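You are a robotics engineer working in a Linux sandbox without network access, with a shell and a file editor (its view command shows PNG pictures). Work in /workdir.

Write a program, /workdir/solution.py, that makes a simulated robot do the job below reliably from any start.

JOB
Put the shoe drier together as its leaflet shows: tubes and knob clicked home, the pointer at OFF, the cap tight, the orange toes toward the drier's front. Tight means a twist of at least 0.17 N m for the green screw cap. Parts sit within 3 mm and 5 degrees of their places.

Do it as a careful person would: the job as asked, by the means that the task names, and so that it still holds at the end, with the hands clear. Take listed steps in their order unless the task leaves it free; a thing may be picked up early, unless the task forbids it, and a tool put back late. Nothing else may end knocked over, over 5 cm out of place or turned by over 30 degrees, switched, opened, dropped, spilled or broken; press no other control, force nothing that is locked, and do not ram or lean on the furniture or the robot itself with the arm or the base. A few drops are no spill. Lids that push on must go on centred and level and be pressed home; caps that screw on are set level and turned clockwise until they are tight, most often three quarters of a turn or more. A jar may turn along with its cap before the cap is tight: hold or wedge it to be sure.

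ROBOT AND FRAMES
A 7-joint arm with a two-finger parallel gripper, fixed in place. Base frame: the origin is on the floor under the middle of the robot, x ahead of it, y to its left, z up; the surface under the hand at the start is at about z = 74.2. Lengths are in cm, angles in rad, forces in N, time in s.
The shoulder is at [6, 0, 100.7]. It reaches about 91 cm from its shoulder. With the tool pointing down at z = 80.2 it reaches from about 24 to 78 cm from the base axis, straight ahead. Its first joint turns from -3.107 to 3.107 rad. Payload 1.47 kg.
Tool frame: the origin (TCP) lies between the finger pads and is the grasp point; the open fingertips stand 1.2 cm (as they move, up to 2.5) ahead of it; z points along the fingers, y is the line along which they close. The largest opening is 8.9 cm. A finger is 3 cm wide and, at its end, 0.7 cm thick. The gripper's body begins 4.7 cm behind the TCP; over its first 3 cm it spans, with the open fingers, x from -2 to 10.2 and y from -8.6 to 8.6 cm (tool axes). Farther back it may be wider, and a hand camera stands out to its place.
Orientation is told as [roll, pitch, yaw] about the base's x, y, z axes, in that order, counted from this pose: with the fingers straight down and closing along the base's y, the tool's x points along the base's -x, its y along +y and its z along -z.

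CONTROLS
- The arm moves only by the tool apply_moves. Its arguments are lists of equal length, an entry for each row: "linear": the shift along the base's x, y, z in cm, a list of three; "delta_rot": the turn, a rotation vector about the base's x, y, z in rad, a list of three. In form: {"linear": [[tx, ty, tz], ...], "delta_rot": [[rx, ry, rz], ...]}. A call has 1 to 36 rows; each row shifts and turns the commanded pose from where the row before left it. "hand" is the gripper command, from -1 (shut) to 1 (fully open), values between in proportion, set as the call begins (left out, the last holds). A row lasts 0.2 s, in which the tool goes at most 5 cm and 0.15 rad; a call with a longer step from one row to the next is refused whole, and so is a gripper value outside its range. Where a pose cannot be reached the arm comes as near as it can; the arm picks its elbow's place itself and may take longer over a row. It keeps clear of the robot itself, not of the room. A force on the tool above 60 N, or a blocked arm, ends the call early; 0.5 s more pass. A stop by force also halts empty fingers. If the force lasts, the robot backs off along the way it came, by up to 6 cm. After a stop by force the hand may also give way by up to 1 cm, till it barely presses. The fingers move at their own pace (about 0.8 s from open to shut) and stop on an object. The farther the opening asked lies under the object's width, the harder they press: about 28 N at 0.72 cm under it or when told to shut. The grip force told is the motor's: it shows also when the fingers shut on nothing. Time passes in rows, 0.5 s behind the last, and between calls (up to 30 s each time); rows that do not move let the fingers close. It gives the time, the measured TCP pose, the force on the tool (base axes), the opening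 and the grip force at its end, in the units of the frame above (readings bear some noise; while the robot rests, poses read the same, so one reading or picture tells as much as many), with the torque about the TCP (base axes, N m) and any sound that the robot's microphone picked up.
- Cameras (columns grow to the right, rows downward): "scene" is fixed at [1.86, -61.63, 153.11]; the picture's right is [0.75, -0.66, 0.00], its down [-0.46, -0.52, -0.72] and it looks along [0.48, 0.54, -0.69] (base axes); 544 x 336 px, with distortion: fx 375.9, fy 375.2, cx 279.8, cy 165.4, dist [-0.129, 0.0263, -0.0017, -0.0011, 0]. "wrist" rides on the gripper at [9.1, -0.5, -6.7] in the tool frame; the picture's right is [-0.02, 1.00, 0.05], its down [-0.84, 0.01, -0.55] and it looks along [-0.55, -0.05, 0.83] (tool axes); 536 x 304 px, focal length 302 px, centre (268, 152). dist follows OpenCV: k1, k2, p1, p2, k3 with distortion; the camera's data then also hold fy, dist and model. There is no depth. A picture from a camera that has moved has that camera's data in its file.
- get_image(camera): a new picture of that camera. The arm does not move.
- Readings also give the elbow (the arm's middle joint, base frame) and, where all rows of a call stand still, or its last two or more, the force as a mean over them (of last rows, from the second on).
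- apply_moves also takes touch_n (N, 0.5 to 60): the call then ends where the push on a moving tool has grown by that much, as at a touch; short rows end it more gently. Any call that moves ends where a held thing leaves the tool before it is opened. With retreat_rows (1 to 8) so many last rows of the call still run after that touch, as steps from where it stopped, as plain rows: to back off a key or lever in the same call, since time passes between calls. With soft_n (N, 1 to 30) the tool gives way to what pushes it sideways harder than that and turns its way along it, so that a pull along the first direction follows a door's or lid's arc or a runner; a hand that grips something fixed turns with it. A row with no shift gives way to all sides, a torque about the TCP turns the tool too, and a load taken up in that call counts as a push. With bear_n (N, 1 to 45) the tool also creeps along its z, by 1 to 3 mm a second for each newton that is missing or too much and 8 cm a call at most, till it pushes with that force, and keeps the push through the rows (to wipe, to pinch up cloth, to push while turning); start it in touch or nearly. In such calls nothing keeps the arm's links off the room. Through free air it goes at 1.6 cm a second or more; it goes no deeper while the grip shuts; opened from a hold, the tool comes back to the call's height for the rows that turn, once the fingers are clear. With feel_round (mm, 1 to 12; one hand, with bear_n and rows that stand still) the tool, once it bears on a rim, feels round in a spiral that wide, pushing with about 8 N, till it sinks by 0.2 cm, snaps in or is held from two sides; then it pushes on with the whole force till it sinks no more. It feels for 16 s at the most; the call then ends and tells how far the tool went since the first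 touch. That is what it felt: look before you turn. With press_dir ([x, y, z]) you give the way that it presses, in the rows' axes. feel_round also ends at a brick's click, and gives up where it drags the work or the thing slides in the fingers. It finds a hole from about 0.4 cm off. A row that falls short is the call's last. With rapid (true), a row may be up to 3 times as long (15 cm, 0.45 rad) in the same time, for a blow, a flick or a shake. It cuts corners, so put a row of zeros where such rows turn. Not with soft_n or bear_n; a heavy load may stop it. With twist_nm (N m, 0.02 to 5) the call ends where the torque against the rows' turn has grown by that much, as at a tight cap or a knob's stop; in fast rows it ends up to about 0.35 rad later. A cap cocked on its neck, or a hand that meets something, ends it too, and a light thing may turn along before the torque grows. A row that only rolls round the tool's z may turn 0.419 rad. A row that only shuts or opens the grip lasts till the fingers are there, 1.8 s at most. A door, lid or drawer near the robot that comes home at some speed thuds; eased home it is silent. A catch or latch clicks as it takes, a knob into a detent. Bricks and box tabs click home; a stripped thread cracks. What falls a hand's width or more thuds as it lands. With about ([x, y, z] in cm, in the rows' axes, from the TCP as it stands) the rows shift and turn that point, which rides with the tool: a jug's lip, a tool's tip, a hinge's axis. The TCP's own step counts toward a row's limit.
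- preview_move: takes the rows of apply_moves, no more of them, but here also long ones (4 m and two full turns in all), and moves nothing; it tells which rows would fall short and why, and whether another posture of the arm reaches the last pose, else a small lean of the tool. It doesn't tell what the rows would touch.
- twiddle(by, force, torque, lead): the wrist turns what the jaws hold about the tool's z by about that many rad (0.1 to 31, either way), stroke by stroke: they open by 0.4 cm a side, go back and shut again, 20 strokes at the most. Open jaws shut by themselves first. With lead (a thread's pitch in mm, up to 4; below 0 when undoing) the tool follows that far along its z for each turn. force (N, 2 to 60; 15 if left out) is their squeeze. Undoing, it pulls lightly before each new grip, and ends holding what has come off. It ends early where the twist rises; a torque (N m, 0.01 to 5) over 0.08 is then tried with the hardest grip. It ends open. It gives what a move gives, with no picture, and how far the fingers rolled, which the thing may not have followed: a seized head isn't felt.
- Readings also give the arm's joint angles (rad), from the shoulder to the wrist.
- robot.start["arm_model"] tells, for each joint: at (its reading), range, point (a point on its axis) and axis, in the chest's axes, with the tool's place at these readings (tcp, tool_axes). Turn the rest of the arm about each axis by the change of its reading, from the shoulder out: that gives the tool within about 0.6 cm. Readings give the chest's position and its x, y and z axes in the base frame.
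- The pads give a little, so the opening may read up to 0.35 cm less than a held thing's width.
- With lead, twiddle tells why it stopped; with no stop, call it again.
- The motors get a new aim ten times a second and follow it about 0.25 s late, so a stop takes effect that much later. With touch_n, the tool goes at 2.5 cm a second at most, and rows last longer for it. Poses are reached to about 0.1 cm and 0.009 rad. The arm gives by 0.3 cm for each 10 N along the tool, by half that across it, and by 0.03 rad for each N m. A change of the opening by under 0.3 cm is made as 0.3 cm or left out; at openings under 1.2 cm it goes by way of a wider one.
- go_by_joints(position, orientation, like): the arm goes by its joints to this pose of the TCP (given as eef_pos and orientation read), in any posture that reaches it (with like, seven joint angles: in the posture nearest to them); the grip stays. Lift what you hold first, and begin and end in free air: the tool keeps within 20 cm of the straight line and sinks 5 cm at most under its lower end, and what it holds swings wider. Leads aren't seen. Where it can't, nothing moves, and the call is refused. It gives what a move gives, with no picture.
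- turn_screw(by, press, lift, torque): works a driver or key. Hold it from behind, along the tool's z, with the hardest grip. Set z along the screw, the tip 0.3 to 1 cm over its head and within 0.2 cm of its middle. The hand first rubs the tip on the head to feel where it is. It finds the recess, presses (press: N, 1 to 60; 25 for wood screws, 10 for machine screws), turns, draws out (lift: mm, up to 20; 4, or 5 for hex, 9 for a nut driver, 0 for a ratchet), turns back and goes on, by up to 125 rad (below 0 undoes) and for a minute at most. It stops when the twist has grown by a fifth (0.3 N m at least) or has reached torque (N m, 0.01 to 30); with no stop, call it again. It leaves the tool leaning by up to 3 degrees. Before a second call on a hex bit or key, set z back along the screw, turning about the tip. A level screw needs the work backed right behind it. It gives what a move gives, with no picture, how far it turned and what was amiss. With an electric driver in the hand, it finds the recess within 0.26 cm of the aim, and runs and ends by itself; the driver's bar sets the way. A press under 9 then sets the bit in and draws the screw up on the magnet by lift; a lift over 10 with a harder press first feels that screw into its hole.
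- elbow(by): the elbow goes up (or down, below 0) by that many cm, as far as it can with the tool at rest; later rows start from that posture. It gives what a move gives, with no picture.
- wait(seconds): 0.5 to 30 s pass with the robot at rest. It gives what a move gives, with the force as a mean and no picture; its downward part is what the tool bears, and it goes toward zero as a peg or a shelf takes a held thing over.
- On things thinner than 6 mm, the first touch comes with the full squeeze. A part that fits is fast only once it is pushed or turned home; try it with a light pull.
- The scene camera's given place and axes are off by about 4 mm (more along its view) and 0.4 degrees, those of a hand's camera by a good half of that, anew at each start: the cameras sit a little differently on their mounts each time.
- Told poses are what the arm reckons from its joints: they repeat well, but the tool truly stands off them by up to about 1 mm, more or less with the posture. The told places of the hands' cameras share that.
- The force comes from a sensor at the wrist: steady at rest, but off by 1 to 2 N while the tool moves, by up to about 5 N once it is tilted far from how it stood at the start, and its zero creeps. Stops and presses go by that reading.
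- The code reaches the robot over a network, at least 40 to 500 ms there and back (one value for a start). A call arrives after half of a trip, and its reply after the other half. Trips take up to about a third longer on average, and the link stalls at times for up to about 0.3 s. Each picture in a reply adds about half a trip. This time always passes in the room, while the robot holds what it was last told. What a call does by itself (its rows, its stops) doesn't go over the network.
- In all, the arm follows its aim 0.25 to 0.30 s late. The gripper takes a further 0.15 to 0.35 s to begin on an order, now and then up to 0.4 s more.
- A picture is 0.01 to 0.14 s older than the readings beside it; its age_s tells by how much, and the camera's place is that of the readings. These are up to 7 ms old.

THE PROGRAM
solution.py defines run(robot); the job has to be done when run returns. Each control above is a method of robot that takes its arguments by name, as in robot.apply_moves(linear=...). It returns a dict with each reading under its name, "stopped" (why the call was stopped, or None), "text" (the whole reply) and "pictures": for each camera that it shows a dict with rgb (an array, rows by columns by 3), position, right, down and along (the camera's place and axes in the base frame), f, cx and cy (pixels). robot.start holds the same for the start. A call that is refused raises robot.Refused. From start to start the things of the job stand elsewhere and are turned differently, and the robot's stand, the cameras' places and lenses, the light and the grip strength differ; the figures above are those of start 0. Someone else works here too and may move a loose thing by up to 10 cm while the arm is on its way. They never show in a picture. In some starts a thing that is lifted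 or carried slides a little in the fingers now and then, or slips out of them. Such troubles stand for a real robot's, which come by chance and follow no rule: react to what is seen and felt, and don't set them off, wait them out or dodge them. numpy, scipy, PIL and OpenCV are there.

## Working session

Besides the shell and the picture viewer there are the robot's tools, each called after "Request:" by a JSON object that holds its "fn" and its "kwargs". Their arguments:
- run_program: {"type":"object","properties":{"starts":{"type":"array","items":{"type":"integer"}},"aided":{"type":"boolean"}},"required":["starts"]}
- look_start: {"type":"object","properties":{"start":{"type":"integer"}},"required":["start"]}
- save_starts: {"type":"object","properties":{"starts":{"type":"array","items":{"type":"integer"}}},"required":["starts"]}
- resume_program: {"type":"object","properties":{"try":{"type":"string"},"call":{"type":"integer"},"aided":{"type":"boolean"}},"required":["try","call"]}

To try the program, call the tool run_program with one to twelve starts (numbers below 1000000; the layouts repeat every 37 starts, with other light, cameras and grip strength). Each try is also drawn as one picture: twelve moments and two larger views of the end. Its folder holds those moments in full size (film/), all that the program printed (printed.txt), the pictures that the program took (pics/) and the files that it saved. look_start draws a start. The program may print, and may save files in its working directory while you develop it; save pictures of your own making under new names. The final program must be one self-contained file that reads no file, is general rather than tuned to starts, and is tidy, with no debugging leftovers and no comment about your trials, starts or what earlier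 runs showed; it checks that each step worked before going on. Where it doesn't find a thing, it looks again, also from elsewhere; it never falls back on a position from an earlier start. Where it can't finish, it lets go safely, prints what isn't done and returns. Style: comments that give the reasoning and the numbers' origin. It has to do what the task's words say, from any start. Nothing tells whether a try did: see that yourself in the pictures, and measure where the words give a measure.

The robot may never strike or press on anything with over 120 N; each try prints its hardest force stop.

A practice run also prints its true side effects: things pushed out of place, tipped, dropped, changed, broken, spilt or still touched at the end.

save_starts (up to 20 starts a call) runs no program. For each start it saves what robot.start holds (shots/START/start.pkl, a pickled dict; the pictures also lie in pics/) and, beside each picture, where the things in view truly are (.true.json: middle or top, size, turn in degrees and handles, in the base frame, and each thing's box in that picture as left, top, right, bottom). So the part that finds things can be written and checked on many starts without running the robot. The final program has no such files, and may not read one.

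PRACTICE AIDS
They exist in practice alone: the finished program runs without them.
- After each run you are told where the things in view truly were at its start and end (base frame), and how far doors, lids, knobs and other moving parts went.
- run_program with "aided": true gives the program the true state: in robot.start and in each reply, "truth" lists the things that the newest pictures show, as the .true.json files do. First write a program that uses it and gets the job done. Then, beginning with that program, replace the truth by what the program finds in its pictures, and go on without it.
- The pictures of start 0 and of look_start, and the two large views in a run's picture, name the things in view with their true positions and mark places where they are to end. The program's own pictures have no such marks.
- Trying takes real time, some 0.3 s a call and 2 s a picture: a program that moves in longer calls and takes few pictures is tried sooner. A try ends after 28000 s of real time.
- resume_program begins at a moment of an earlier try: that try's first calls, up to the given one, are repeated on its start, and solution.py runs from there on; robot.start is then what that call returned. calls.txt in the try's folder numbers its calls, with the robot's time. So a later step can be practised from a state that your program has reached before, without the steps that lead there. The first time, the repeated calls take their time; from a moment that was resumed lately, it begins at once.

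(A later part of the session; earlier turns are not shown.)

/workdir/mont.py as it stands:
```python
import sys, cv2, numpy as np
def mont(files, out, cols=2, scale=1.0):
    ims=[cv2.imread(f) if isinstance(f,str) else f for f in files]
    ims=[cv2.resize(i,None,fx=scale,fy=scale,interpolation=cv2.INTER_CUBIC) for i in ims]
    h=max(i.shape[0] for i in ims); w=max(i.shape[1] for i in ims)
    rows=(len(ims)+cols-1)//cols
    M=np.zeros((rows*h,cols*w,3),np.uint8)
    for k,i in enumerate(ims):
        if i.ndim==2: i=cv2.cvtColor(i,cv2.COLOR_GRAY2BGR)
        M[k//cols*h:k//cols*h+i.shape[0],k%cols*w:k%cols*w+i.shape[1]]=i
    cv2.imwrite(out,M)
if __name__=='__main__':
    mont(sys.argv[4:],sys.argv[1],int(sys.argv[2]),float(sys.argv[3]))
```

View /workdir/v/a.png

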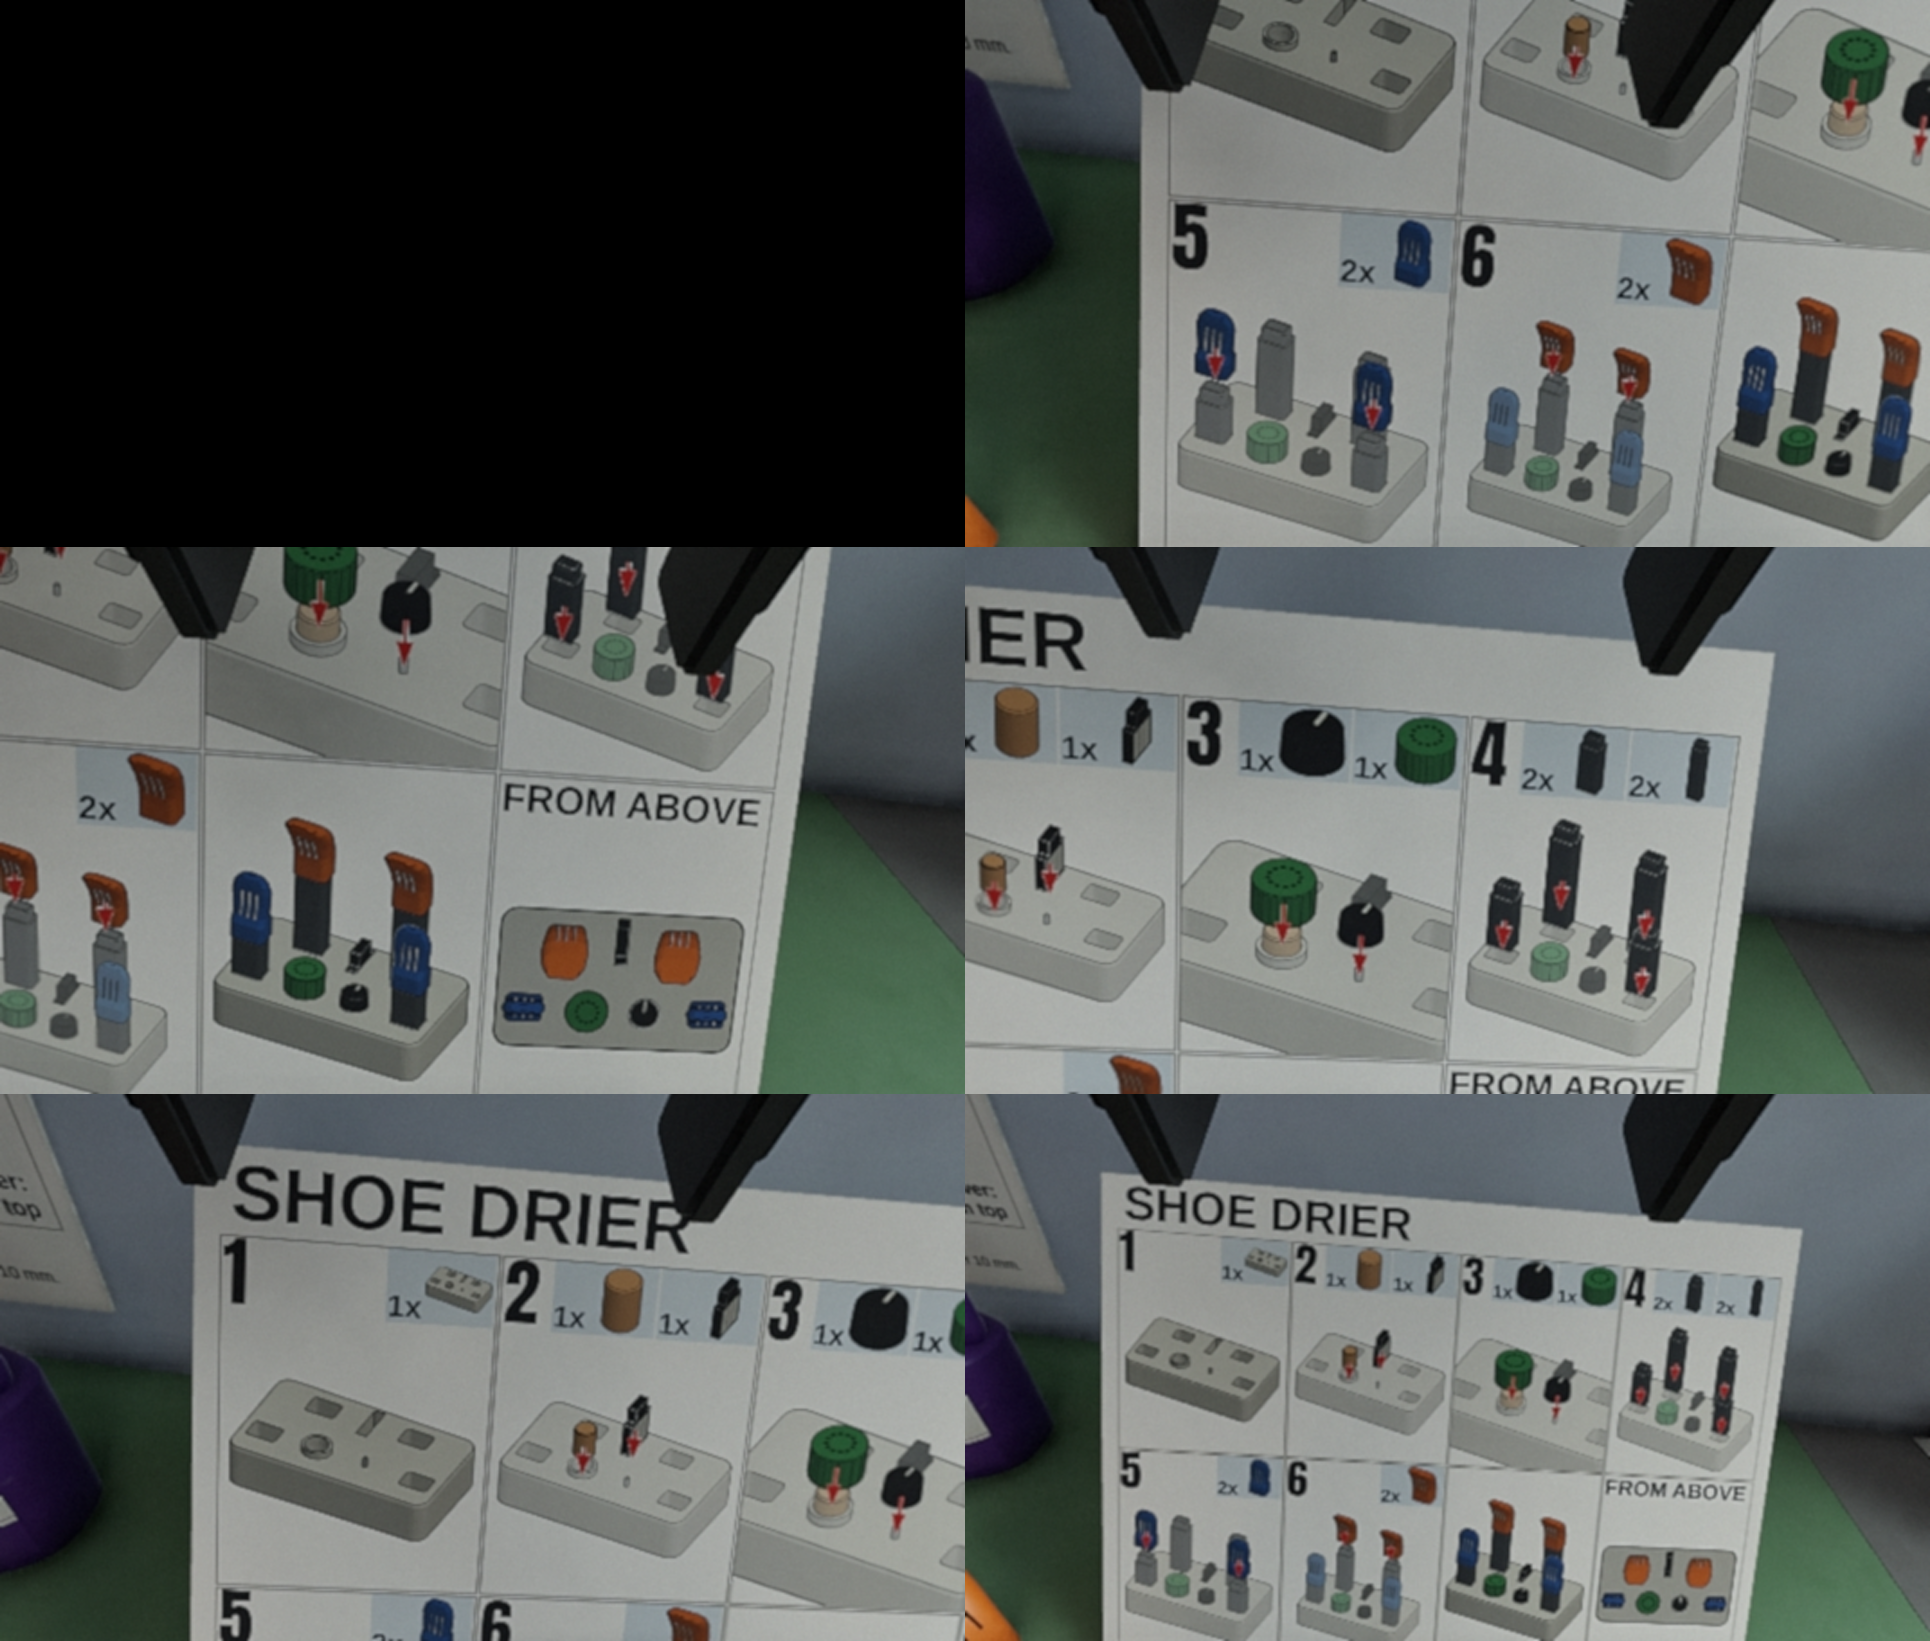

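View /workdir/v/b.png

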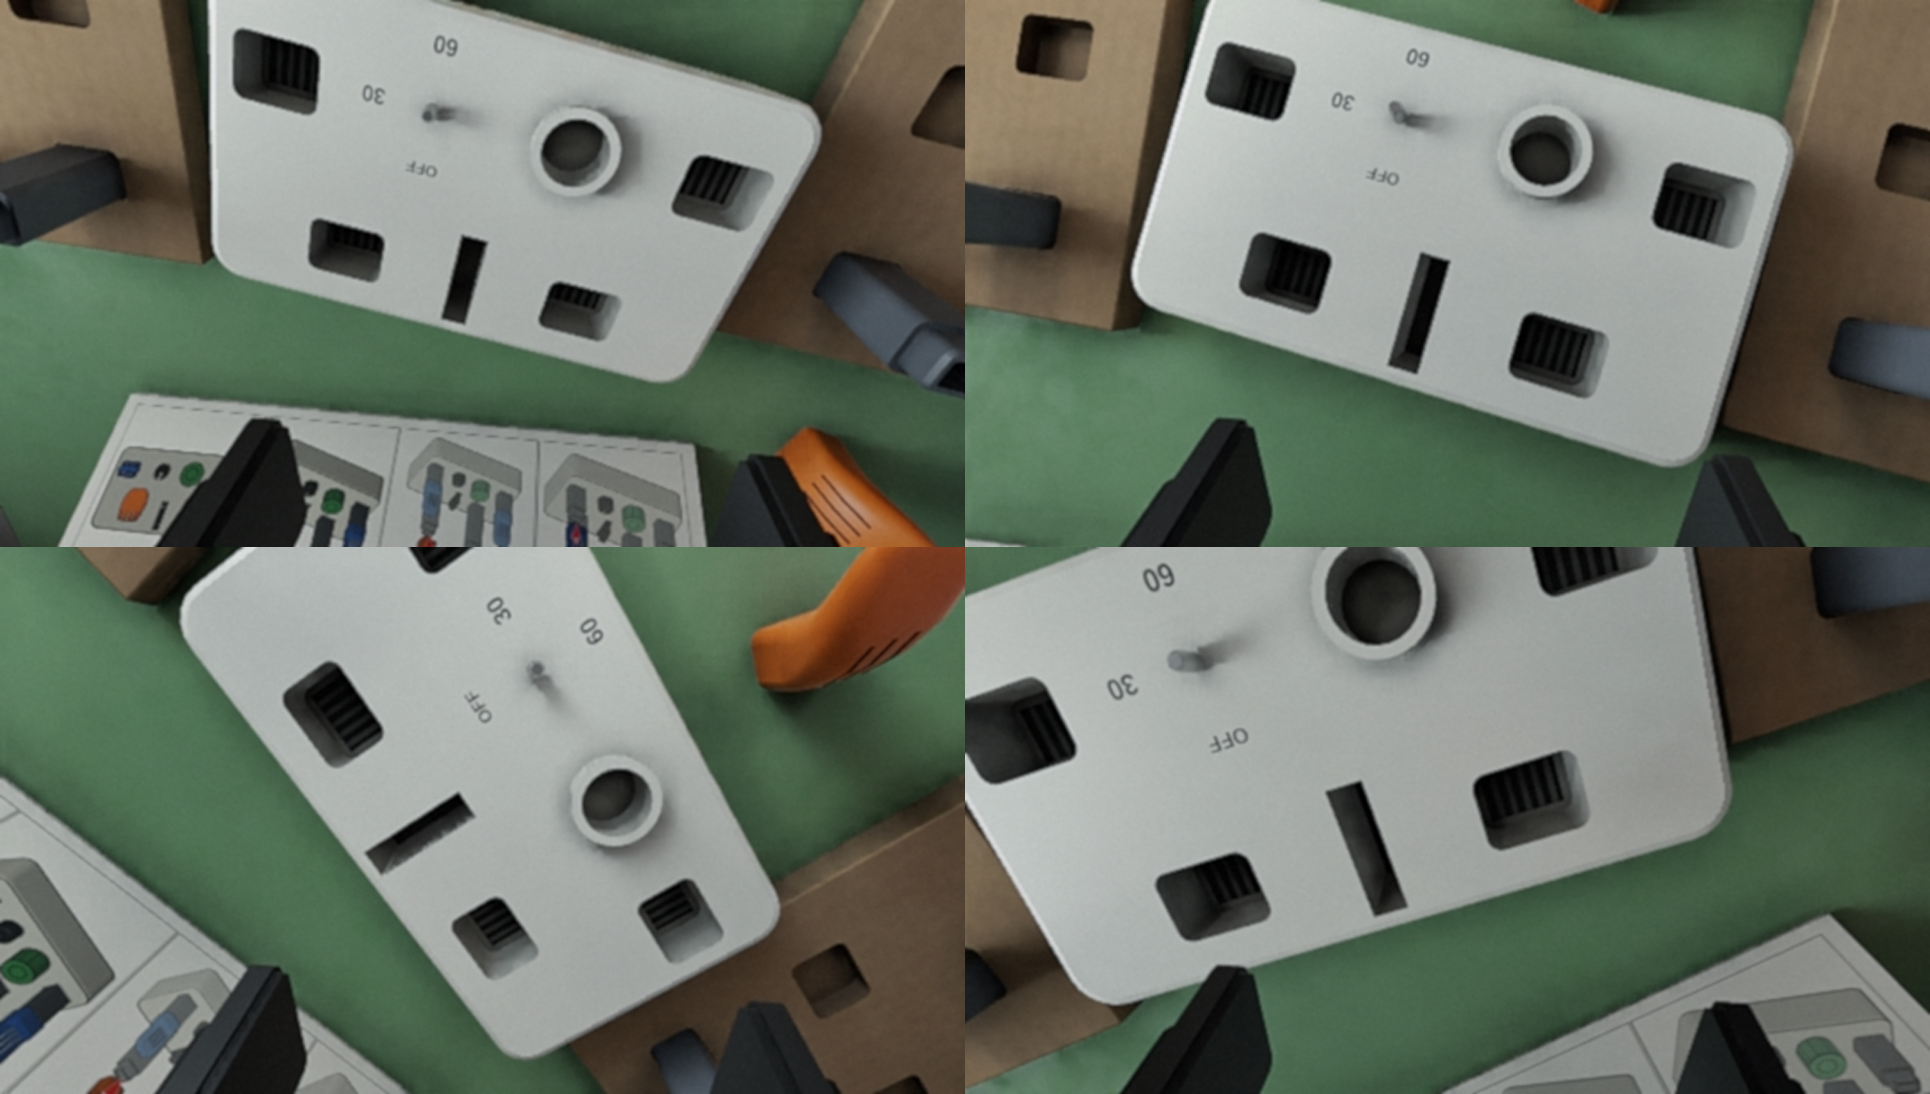

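```bash
cd /workdir; python3 -c "import torch" ; python3 -c "import mujoco"; python3 -c "import sklearn"; python3 -c "import matplotlib; print('mpl')"; free -g | head -2
cat > kin0.py <<'E'
import pickle,numpy as np
from scipy.spatial.transform import Rotation as Rot
np.set_printoptions(precision=3,suppress=True)
for s in (0,6,27):
    d=pickle.load(open(f'shots/{s}/start.pkl','rb')); m=d['arm_model']
    P=np.array(m['point']);A=np.array(m['axis']);t=np.array(m['tcp']);T=np.array(m['tool_axes'])
    for i in range(7):
        R=Rot.from_rotvec(-A[i]/np.linalg.norm(A[i])*m['at'][i]).as_matrix()
        P[i+1:]=(P[i+1:]-P[i])@R.T+P[i];A[i+1:]=A[i+1:]@R.T;t=R@(t-P[i])+P[i];T=T@R.T
    print(np.c_[P,A],t,T.ravel(),d['chest position'])
E
python3 kin0.py
```

```text
               total        used        free      shared  buff/cache   available
Mem:               3           0           3           0           0           3
[[ 6.     0.     0.     0.     0.     1.   ]
 [ 6.     0.     0.    -0.     1.     0.   ]
 [ 6.005 -0.003 29.301  0.    -0.     1.   ]
 [11.247 -0.006 29.301  0.     1.     0.   ]
 [ 3.493 -0.001 63.553 -0.    -0.     1.   ]
 [ 3.493 -0.001 63.553  0.     1.     0.   ]
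 [-4.105 -0.005 73.255 -0.    -0.     1.   ]] [-4.105 -0.007 88.235] [-1.  0. -0. -0. -1. -0. -0. -0.  1.] [0.0, 0.02, 100.71]
[[ 6.     0.     0.     0.     0.     1.   ]
 [ 6.     0.     0.    -0.     1.     0.   ]
 [ 6.002 -0.001 29.303 -0.     0.     1.   ]
 [11.254  0.003 29.3   -0.     1.     0.   ]
 [ 3.506  0.    63.55  -0.    -0.     1.   ]
 [ 3.506  0.    63.55   0.     1.     0.   ]
 [-4.092  0.002 73.241 -0.    -0.     1.   ]] [-4.091  0.007 88.221] [-1.  0. -0. -0. -1. -0. -0. -0.  1.] [-0.02, 0.01, 100.7]
[[ 6.     0.     0.     0.     0.     1.   ]
 [ 6.     0.     0.     0.     1.     0.   ]
 [ 6.     0.005 29.299  0.    -0.     1.   ]
 [11.252  0.003 29.298  0.     1.    -0.   ]
 [ 3.499 -0.002 63.542  0.    -0.     1.   ]
 [ 3.499 -0.002 63.542  0.     1.    -0.   ]
 [-4.111  0.003 73.243  0.     0.     1.   ]] [-4.109  0.    88.223] [-1.  0.  0. -0. -1.  0.  0.  0.  1.] [0.01, -0.02, 100.72]Traceback (most recent call last):
  File "<string>", line 1, in <module>
    import torch
ModuleNotFoundError: No module named 'torch'
Traceback (most recent call last):
  File "<string>", line 1, in <module>
    import sklearn
ModuleNotFoundError: No module named 'sklearn'
Traceback (most recent call last):
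  File "<string>", line 1, in <module>
    import matplotlib; print('mpl')
    ^^^^^^^^^^^^^^^^^
ModuleNotFoundError: No module named 'matplotlib'
```

```bash
cd /workdir; cat > lib0.py <<'E'
import numpy as np, pickle, time, math, cv2
from scipy.spatial.transform import Rotation as Rot
np.set_printoptions(precision=3,suppress=True,linewidth=200)
R0=np.diag([-1.,1,-1])
def pose(r):
    return np.array(r['eef_pos'],float), Rot.from_euler('xyz',r['orientation']).as_matrix()@R0
def Rz(a): c,s=math.cos(a),math.sin(a); return np.array([[c,-s,0],[s,c,0],[0,0,1.]])
def Ry(a): c,s=math.cos(a),math.sin(a); return np.array([[c,0,s],[0,1.,0],[-s,0,c]])
def Rv(w): return cv2.Rodrigues(np.asarray(w,float))[0]
def unit(v): return v/np.linalg.norm(v)
def wrap(a): return (a+np.pi)%(2*np.pi)-np.pi
SH=np.array([6,0,100.7]); UP=np.array([5.25,0,29.3]); FO=np.array([-7.75,0,34.25])
L1,L2=np.linalg.norm(UP),np.linalg.norm(FO); BEND=math.atan2(UP[0],UP[2])-math.atan2(FO[0],FO[2])
def ik(p,R,sw=0.):
    z=R[:,2]; F=p-24.68*z-SH
    a=unit(np.array([F[0],F[1],0]))+[0,0,.3]
    for it in range(12):
        u=-unit(a-(a@z)*z); W=F+7.6*u; d=np.linalg.norm(W)
        c=(d*d-L1*L1-L2*L2)/(2*L1*L2)
        j4=BEND+math.acos(np.clip(c,-1,1)); v=UP+Ry(j4)@FO
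        j1=math.atan2(W[1],W[0]); j2=math.acos(W[2]/d)-math.atan2(v[0],v[2])
        U=Rv(W/d*sw)@Rz(j1)@Ry(j2); M=U@Ry(j4); a=M[:,2]
    if d>64.3: return None
    j3=0
    if sw:
        o=[]
        for s in (1,-1):
            o.append((math.atan2(s*U[1,2],s*U[0,2]),s*math.acos(U[2,2]),math.atan2(s*U[2,1],-s*U[2,0])))
        j1,j2,j3=min(o,key=lambda q:abs(q[2]))
    N=M.T@R@np.diag([-1.,-1,1])
    return np.array([j1,j2,j3,j4,math.atan2(N[1,2],N[0,2]),math.acos(N[2,2]),math.atan2(N[2,1],-N[2,0])])
def best_ik(p,R):
    for sw in (0,.3,-.3,.6,-.6):
        q=ik(p,R,sw)
        if q is not None and abs(q[6])<2.95 and abs(q[0])<2.9: return q
class Arm:
    def __init__(s,robot):
        s.r=robot; s.last=robot.start; s.p,s.R=pose(robot.start)
        w=(robot.start['pictures'] or robot.get_image(camera='wrist')['pictures'])['wrist']
        s.cp=s.R.T@(w['position']-s.p); s.cR=s.R.T@np.array([w['right'],w['down'],w['along']]).T
        s.log=[]
    def move(s,p,R=None,step=4.,still=0,**kw):
        R=s.R if R is None else R
        d=np.array(p)-s.p; w=Rot.from_matrix(R@s.R.T).as_rotvec()
        n=int(max(1,np.ceil(np.linalg.norm(d)/step),np.ceil(np.linalg.norm(w)/.14)))
        k=0
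        while k<n:
            m=min(36-still,n-k); k+=m
            s.last=s.r.apply_moves(linear=[(d/n).tolist()]*m+[[0,0,0]]*still,delta_rot=[(w/n).tolist()]*m+[[0,0,0]]*still,**kw)
            if s.last['stopped']: break
        s.p,s.R=np.array(p,float),R
        if s.last['stopped'] or 'bear_n' in kw or 'soft_n' in kw: s.p,s.R=pose(s.last)
        return s.last
    def go(s,p,R):
        p=np.array(p,float); q=best_ik(p,R)
        if q is None: print('no ik'); return None
        try: s.last=s.r.go_by_joints(position=p.tolist(),orientation=Rot.from_matrix(R@R0).as_euler('xyz').tolist(),like=q.tolist())
        except s.r.Refused as e: print('refused',e); return None
        s.p,s.R=p,R; s.q=q
        return s.last
    def look(s,target,yaw,pitch,dist):
        R=Rz(yaw)@Ry(-pitch)@R0
        c=np.array(target)-dist*(R@s.cR@np.array([0,-.12,1]))
        return c-R@s.cp,R
    def snap(s,tag='',cam='wrist'):
        r=s.r.get_image(camera=cam); s.log.append((tag,r['pictures'][cam],{k:v for k,v in s.last.items() if k!='pictures'},r.get('truth'))); return r
    def say(s,tag=''):
        r=s.last
        ex=[l for l in r['text'].split('\n') if l.split(':')[0] not in ('time','eef_pos','orientation','wrist_force','torque','gripper_width','grasp_force','joint angles','elbow','chest position','chest axes',"joints allow a turn about the tool's z of")]
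        print(tag,r['time'],r['eef_pos'],r['orientation'],'F',r['wrist_force'],r['torque'],'w',r['gripper_width'],r['grasp_force'],r['stopped'] or '',ex)
E
cat lib0.py > solution.py; cat >> solution.py <<'E'
def run(robot):
    a=Arm(robot)
    a.move(a.p+[0,0,2])
    def near(x,y): return min(robot.start['truth'],key=lambda t:np.hypot(t['centre'][0]-x,t['centre'][1]-y))
    for tag,t,dist,n in [('orange',near(36.9,1.3),18,8),('blue',near(37.7,-44.6),18,8),('filter',near(33.7,-25.1),17,4),('knob',near(32.5,-37),17,3),('tube',near(51,-37.6),21,8),('cap',near(36.5,21.2),15,3),('cedar',near(31.8,32.4),15,3),('base',near(51.5,-4.5),26,8)]:
        for k in range(n):
            yaw=np.radians(t['yaw'])+k*2*np.pi/n
            p,R=a.look(t['centre'],yaw,0,dist)
            hi=p.copy(); hi[2]=max(p[2],95)
            if a.go(hi,R) is None: continue
            print(tag,k,a.last['time'],np.array(a.last['eef_pos'])-hi,np.array(a.last['joint angles'])-a.q,a.q)
            a.move(p,still=1); a.snap(tag)
            print('    ',np.array(a.last['eef_pos'])-p,np.array(a.last['joint angles'])-a.q)
            if hi[2]>p[2]: a.move(hi)
    a.say()
    a.go([45,0,110],Rz(1)@R0)
    a.go([20,45,125],Rz(0)@R0); a.snap('grip','scene')
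    pickle.dump(a.log,open('log.pkl','wb'))
E
```

```text
(no output)
```

Request:
{"fn": "run_program", "kwargs": {"starts": [9], "aided": true}}

```text
start 9: the program ran to its end; ended at 253 s after 184 calls; force stops 0; side effects: none; picture: runs/005_start9/film.png
truly, at the start (base frame, cm): shoe drier base middle [51.5, -4.5, 76.8], turned -103.0 degrees; orange shoe nozzle middle [71.9, 19.3, 77.5], turned 156.0 degrees; blue glove nozzle middle [52.8, 39.6, 77.3], turned 142.0 degrees; orange shoe nozzle middle [36.9, 1.3, 77.5], turned -28.0 degrees; blue glove nozzle middle [37.7, -44.6, 77.3], turned -126.0 degrees; air filter middle [33.7, -25.1, 77.1], turned 84.0 degrees; cedar scent block middle [31.8, 32.4, 75.0], turned 139.0 degrees; long air tube middle [51.0, -37.6, 81.3], turned -96.0 degrees; short air tube middle [56.7, 15.3, 78.7], turned 78.0 degrees; long air tube middle [58.8, 25.6, 81.3], turned -102.0 degrees; short air tube middle [52.2, -27.1, 78.7], turned -99.0 degrees; green screw cap middle [36.5, 21.2, 76.6], turned -143.0 degrees; black timer knob middle [32.5, -37.0, 76.1], turned -19.0 degrees; packing insert middle [48.3, 22.5, 74.1], turned -102.0 degrees; shoe drier leaflet middle [80.3, -11.1, 86.3], turned -91.0 degrees; packing insert middle [42.0, -31.3, 74.1], turned -96.0 degrees
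truly, at the end (base frame, cm): shoe drier base middle [51.5, -4.5, 76.8], turned -103.0 degrees; orange shoe nozzle middle [71.9, 19.3, 77.5], turned 156.0 degrees; blue glove nozzle middle [52.8, 39.6, 77.3], turned 142.0 degrees; orange shoe nozzle middle [36.9, 1.3, 77.5], turned -28.0 degrees; cedar scent block middle [30.3, 26.4, 75.0], turned 139.0 degrees; short air tube middle [56.7, 15.3, 78.7], turned 78.0 degrees; long air tube middle [58.8, 25.6, 81.3], turned -102.0 degrees; short air tube middle [52.2, -27.1, 78.7], turned -99.0 degrees; green screw cap middle [36.5, 21.2, 76.6], turned -143.0 degrees
truly, parts that move: card box left lid wing turns from 90 (shut) to 0 (open) degrees: 0 at the start, 0 to 0 on the way, 0 at the end; card box lid flap turns from 90 (shut) to 0 (open) degrees: 0 at the start, 0 to 0 on the way, 0 at the end
    -0.346  0.002]
cedar 0 188.6 [ 0.032 -0.002  0.01 ] [-0.014  0.001  0.012 -0.001  0.003  0.001 -0.005] [ 0.991 -0.193  0.     2.298  0.     1.036  1.707]
     [ 0.012 -0.032  0.019] [-0.035  0.219  0.035  0.165  0.002 -0.383 -0.002]
cedar 1 195.4 [-0.     0.022  0.   ] [ 0.035 -0.001 -0.033 -0.001 -0.007 -0.001  0.004] [ 0.827 -0.254  0.     2.357  0.     1.039 -0.552]
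     [ 0.01  -0.028 -0.041] [ 0.019  0.228 -0.023  0.168  0.003 -0.397 -0.003]
cedar 2 201.9 [-0.022  0.021  0.01 ] [ 0.084  0.002 -0.082 -0.003 -0.002  0.004 -0.002] [ 0.876 -0.039  0.     2.136  0.     1.045 -2.597]
     [ 0.028 -0.059 -0.041] [ 0.059  0.2   -0.061  0.156  0.019 -0.352 -0.018]
base 0 207.5 [-0.021 -0.036  0.02 ] [-0.029 -0.002  0.026  0.004  0.    -0.004 -0.002] [-0.097  0.044  0.     2.04   0.     1.058 -1.441]
     [ 0.019 -0.016  0.049] [-0.025  0.001  0.024  0.006  0.    -0.009 -0.004]
base 1 211.4 [ 0.009  0.032 -0.01 ] [-0.05   0.     0.051  0.001  0.    -0.002  0.   ] [-0.067  0.024  0.     2.064  0.     1.054 -2.196]
     [-0.011  0.022  0.009] [-0.05   0.002  0.051  0.004  0.    -0.007  0.   ]
base 2 216.2 [-0.004 -0.021 -0.01 ] [ 0.006 -0.006 -0.005 -0.002 -0.005  0.003  0.005] [ 1.483 -0.27  -1.451  2.109 -0.304  1.086 -2.733]
     [0.016 0.009 0.039] [ 0.011 -0.004 -0.01   0.003 -0.005 -0.004  0.007]
base 3 225.1 [-0.002 -0.021 -0.02 ] [ 0.1   -0.003 -0.098  0.005 -0.009 -0.008  0.004] [-0.067 -0.07   0.     2.171  0.     1.041  2.516]
     [-0.022 -0.021 -0.001] [ 0.1   -0.002 -0.098  0.009 -0.009 -0.013  0.003]
base 4 229.1 [-0.019 -0.014  0.03 ] [ 0.14  -0.002 -0.138  0.    -0.014  0.001  0.011] [-0.1   -0.089  0.     2.192  0.     1.039  1.698]
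     [ 0.011 -0.004 -0.011] [ 0.14   0.002 -0.138  0.004 -0.014 -0.006  0.011]
base 5 233.1 [-0.019  0.038  0.05 ] [ 0.183 -0.002 -0.178  0.    -0.014  0.001  0.012] [-0.132 -0.068  0.     2.168  0.     1.041  0.88 ]
     [0.001 0.038 0.009] [ 0.181  0.002 -0.178  0.003 -0.012 -0.006  0.01 ]
base 6 237.1 [0.054 0.041 0.   ] [ 0.199  0.002 -0.197 -0.003 -0.005  0.004  0.006] [-0.143 -0.019  0.     2.113  0.     1.047  0.083]
     [0.014 0.001 0.059] [ 0.199  0.003 -0.197  0.001 -0.005 -0.003  0.008]
base 7 241.0 [ 0.012  0.041 -0.02 ] [ 0.186  0.003 -0.183 -0.003  0.002  0.002 -0.001] [-0.128  0.027  0.     2.061  0.     1.054 -0.687]
     [0.012 0.061 0.019] [ 0.186  0.004 -0.183  0.002  0.002 -0.003  0.001]
 243.2 [52.86, -5.99, 95.03] [0.004, -0.004, -2.583] F [0.6, 0.3, 0.5] [-0.05, 0.07, 0.01] w 8.89 0.1  []
```

```bash
cd /workdir; D=$(ls -d runs/* | tail -1); echo $D; head -20 $D/printed.txt; cat > sh1.py <<'E'
import pickle,sys,cv2,numpy as np
from mont import mont
L=pickle.load(open(sys.argv[1]+'/log.pkl','rb'))
cr=lambda tags:[p['rgb'][5:245,158:378,::-1][::-1,::-1].copy() for t,p,_,_ in L if t in tags]
mont(cr(('orange','blue')),'v/a.png',4,2)
mont(cr(('filter','knob','cap','cedar'))[:12]+cr(('tube',))[:4],'v/b.png',4,2)
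E
python3 sh1.py $D
```

```text
runs/005_start9
orange 0 3.0 [0.01  0.005 0.02 ] [ 0.015  0.001 -0.016 -0.001 -0.005  0.001  0.005] [ 0.039 -0.429  0.     2.506  0.     1.064 -2.614]
     [-0.05  -0.005  0.005] [ 0.027  0.111 -0.028  0.126 -0.009 -0.235  0.005]
orange 1 12.7 [ 0.    -0.035  0.   ] [-0.019 -0.001  0.017  0.001  0.007 -0.    -0.002] [ 0.103 -0.456  0.     2.528  0.     1.07   2.948]
     [-0.05   0.035  0.015] [-0.03   0.11   0.031  0.128  0.012 -0.239 -0.005]
orange 2 17.0 [-0.015 -0.    -0.04 ] [-0.026 -0.002  0.026  0.003  0.012 -0.003 -0.007] [ 0.138 -0.534  0.     2.584  0.     1.092  2.197]
     [ 0.005  0.01  -0.015] [-0.035  0.112  0.037  0.135  0.017 -0.249 -0.01 ]
orange 3 21.4 [-0.005  0.01  -0.02 ] [-0.005 -0.004  0.005  0.005  0.002 -0.005 -0.003] [ 0.117 -0.624  0.     2.643  0.     1.122  1.391]
     [-0.045 -0.04   0.005] [-0.012  0.109  0.012  0.143  0.007 -0.249 -0.007]
orange 4 25.9 [ 0.02  -0.035  0.   ] [-0.008  0.     0.005 -0.     0.005  0.001 -0.003] [ 0.046 -0.667  0.     2.669  0.     1.139  0.534]
     [-0.06  -0.045 -0.005] [-0.011  0.107  0.009  0.146  0.007 -0.252 -0.007]
orange 5 30.4 [ 0.05  -0.025  0.02 ] [ 0.01   0.002 -0.01  -0.003 -0.005  0.001 -0.001] [-0.029 -0.63   0.     2.647  0.     1.125 -0.325]
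     [-0.02  -0.015 -0.015] [ 0.012  0.112 -0.014  0.14  -0.007 -0.251  0.   ]
orange 6 34.8 [ 0.005 -0.03  -0.01 ] [ 0.005  0.003 -0.007 -0.001 -0.003  0.002  0.003] [-0.054 -0.542  0.     2.589  0.     1.094 -1.136]
     [-0.025 -0.03   0.025] [ 0.01   0.113 -0.014  0.132 -0.005 -0.242  0.003]
orange 7 39.1 [ 0.015 -0.     0.03 ] [ 0.021 -0.002 -0.019 -0.001 -0.009 -0.002  0.003] [-0.024 -0.461  0.     2.532  0.     1.072 -1.891]
     [ 0.015 -0.01  -0.015] [ 0.027  0.112 -0.028  0.128 -0.012 -0.241  0.006]
blue 0 43.9 [-0.07  -0.075 -0.07 ] [ 0.017  0.005 -0.021 -0.005  0.007  0.004 -0.006] [-0.989  0.346  0.     1.642  0.     1.153 -1.931]
     [-0.02   0.035 -0.055] [ 0.02   0.073 -0.023  0.109  0.01  -0.177 -0.01 ]
blue 1 48.4 [-0.033  0.025  0.   ] [-0.005  0.001  0.007 -0.001 -0.005  0.003  0.002] [-0.951  0.373  0.     1.603  0.     1.165 -2.679]
     [ 0.007  0.045 -0.025] [-0.004  0.07   0.005  0.109 -0.007 -0.177  0.005]
```

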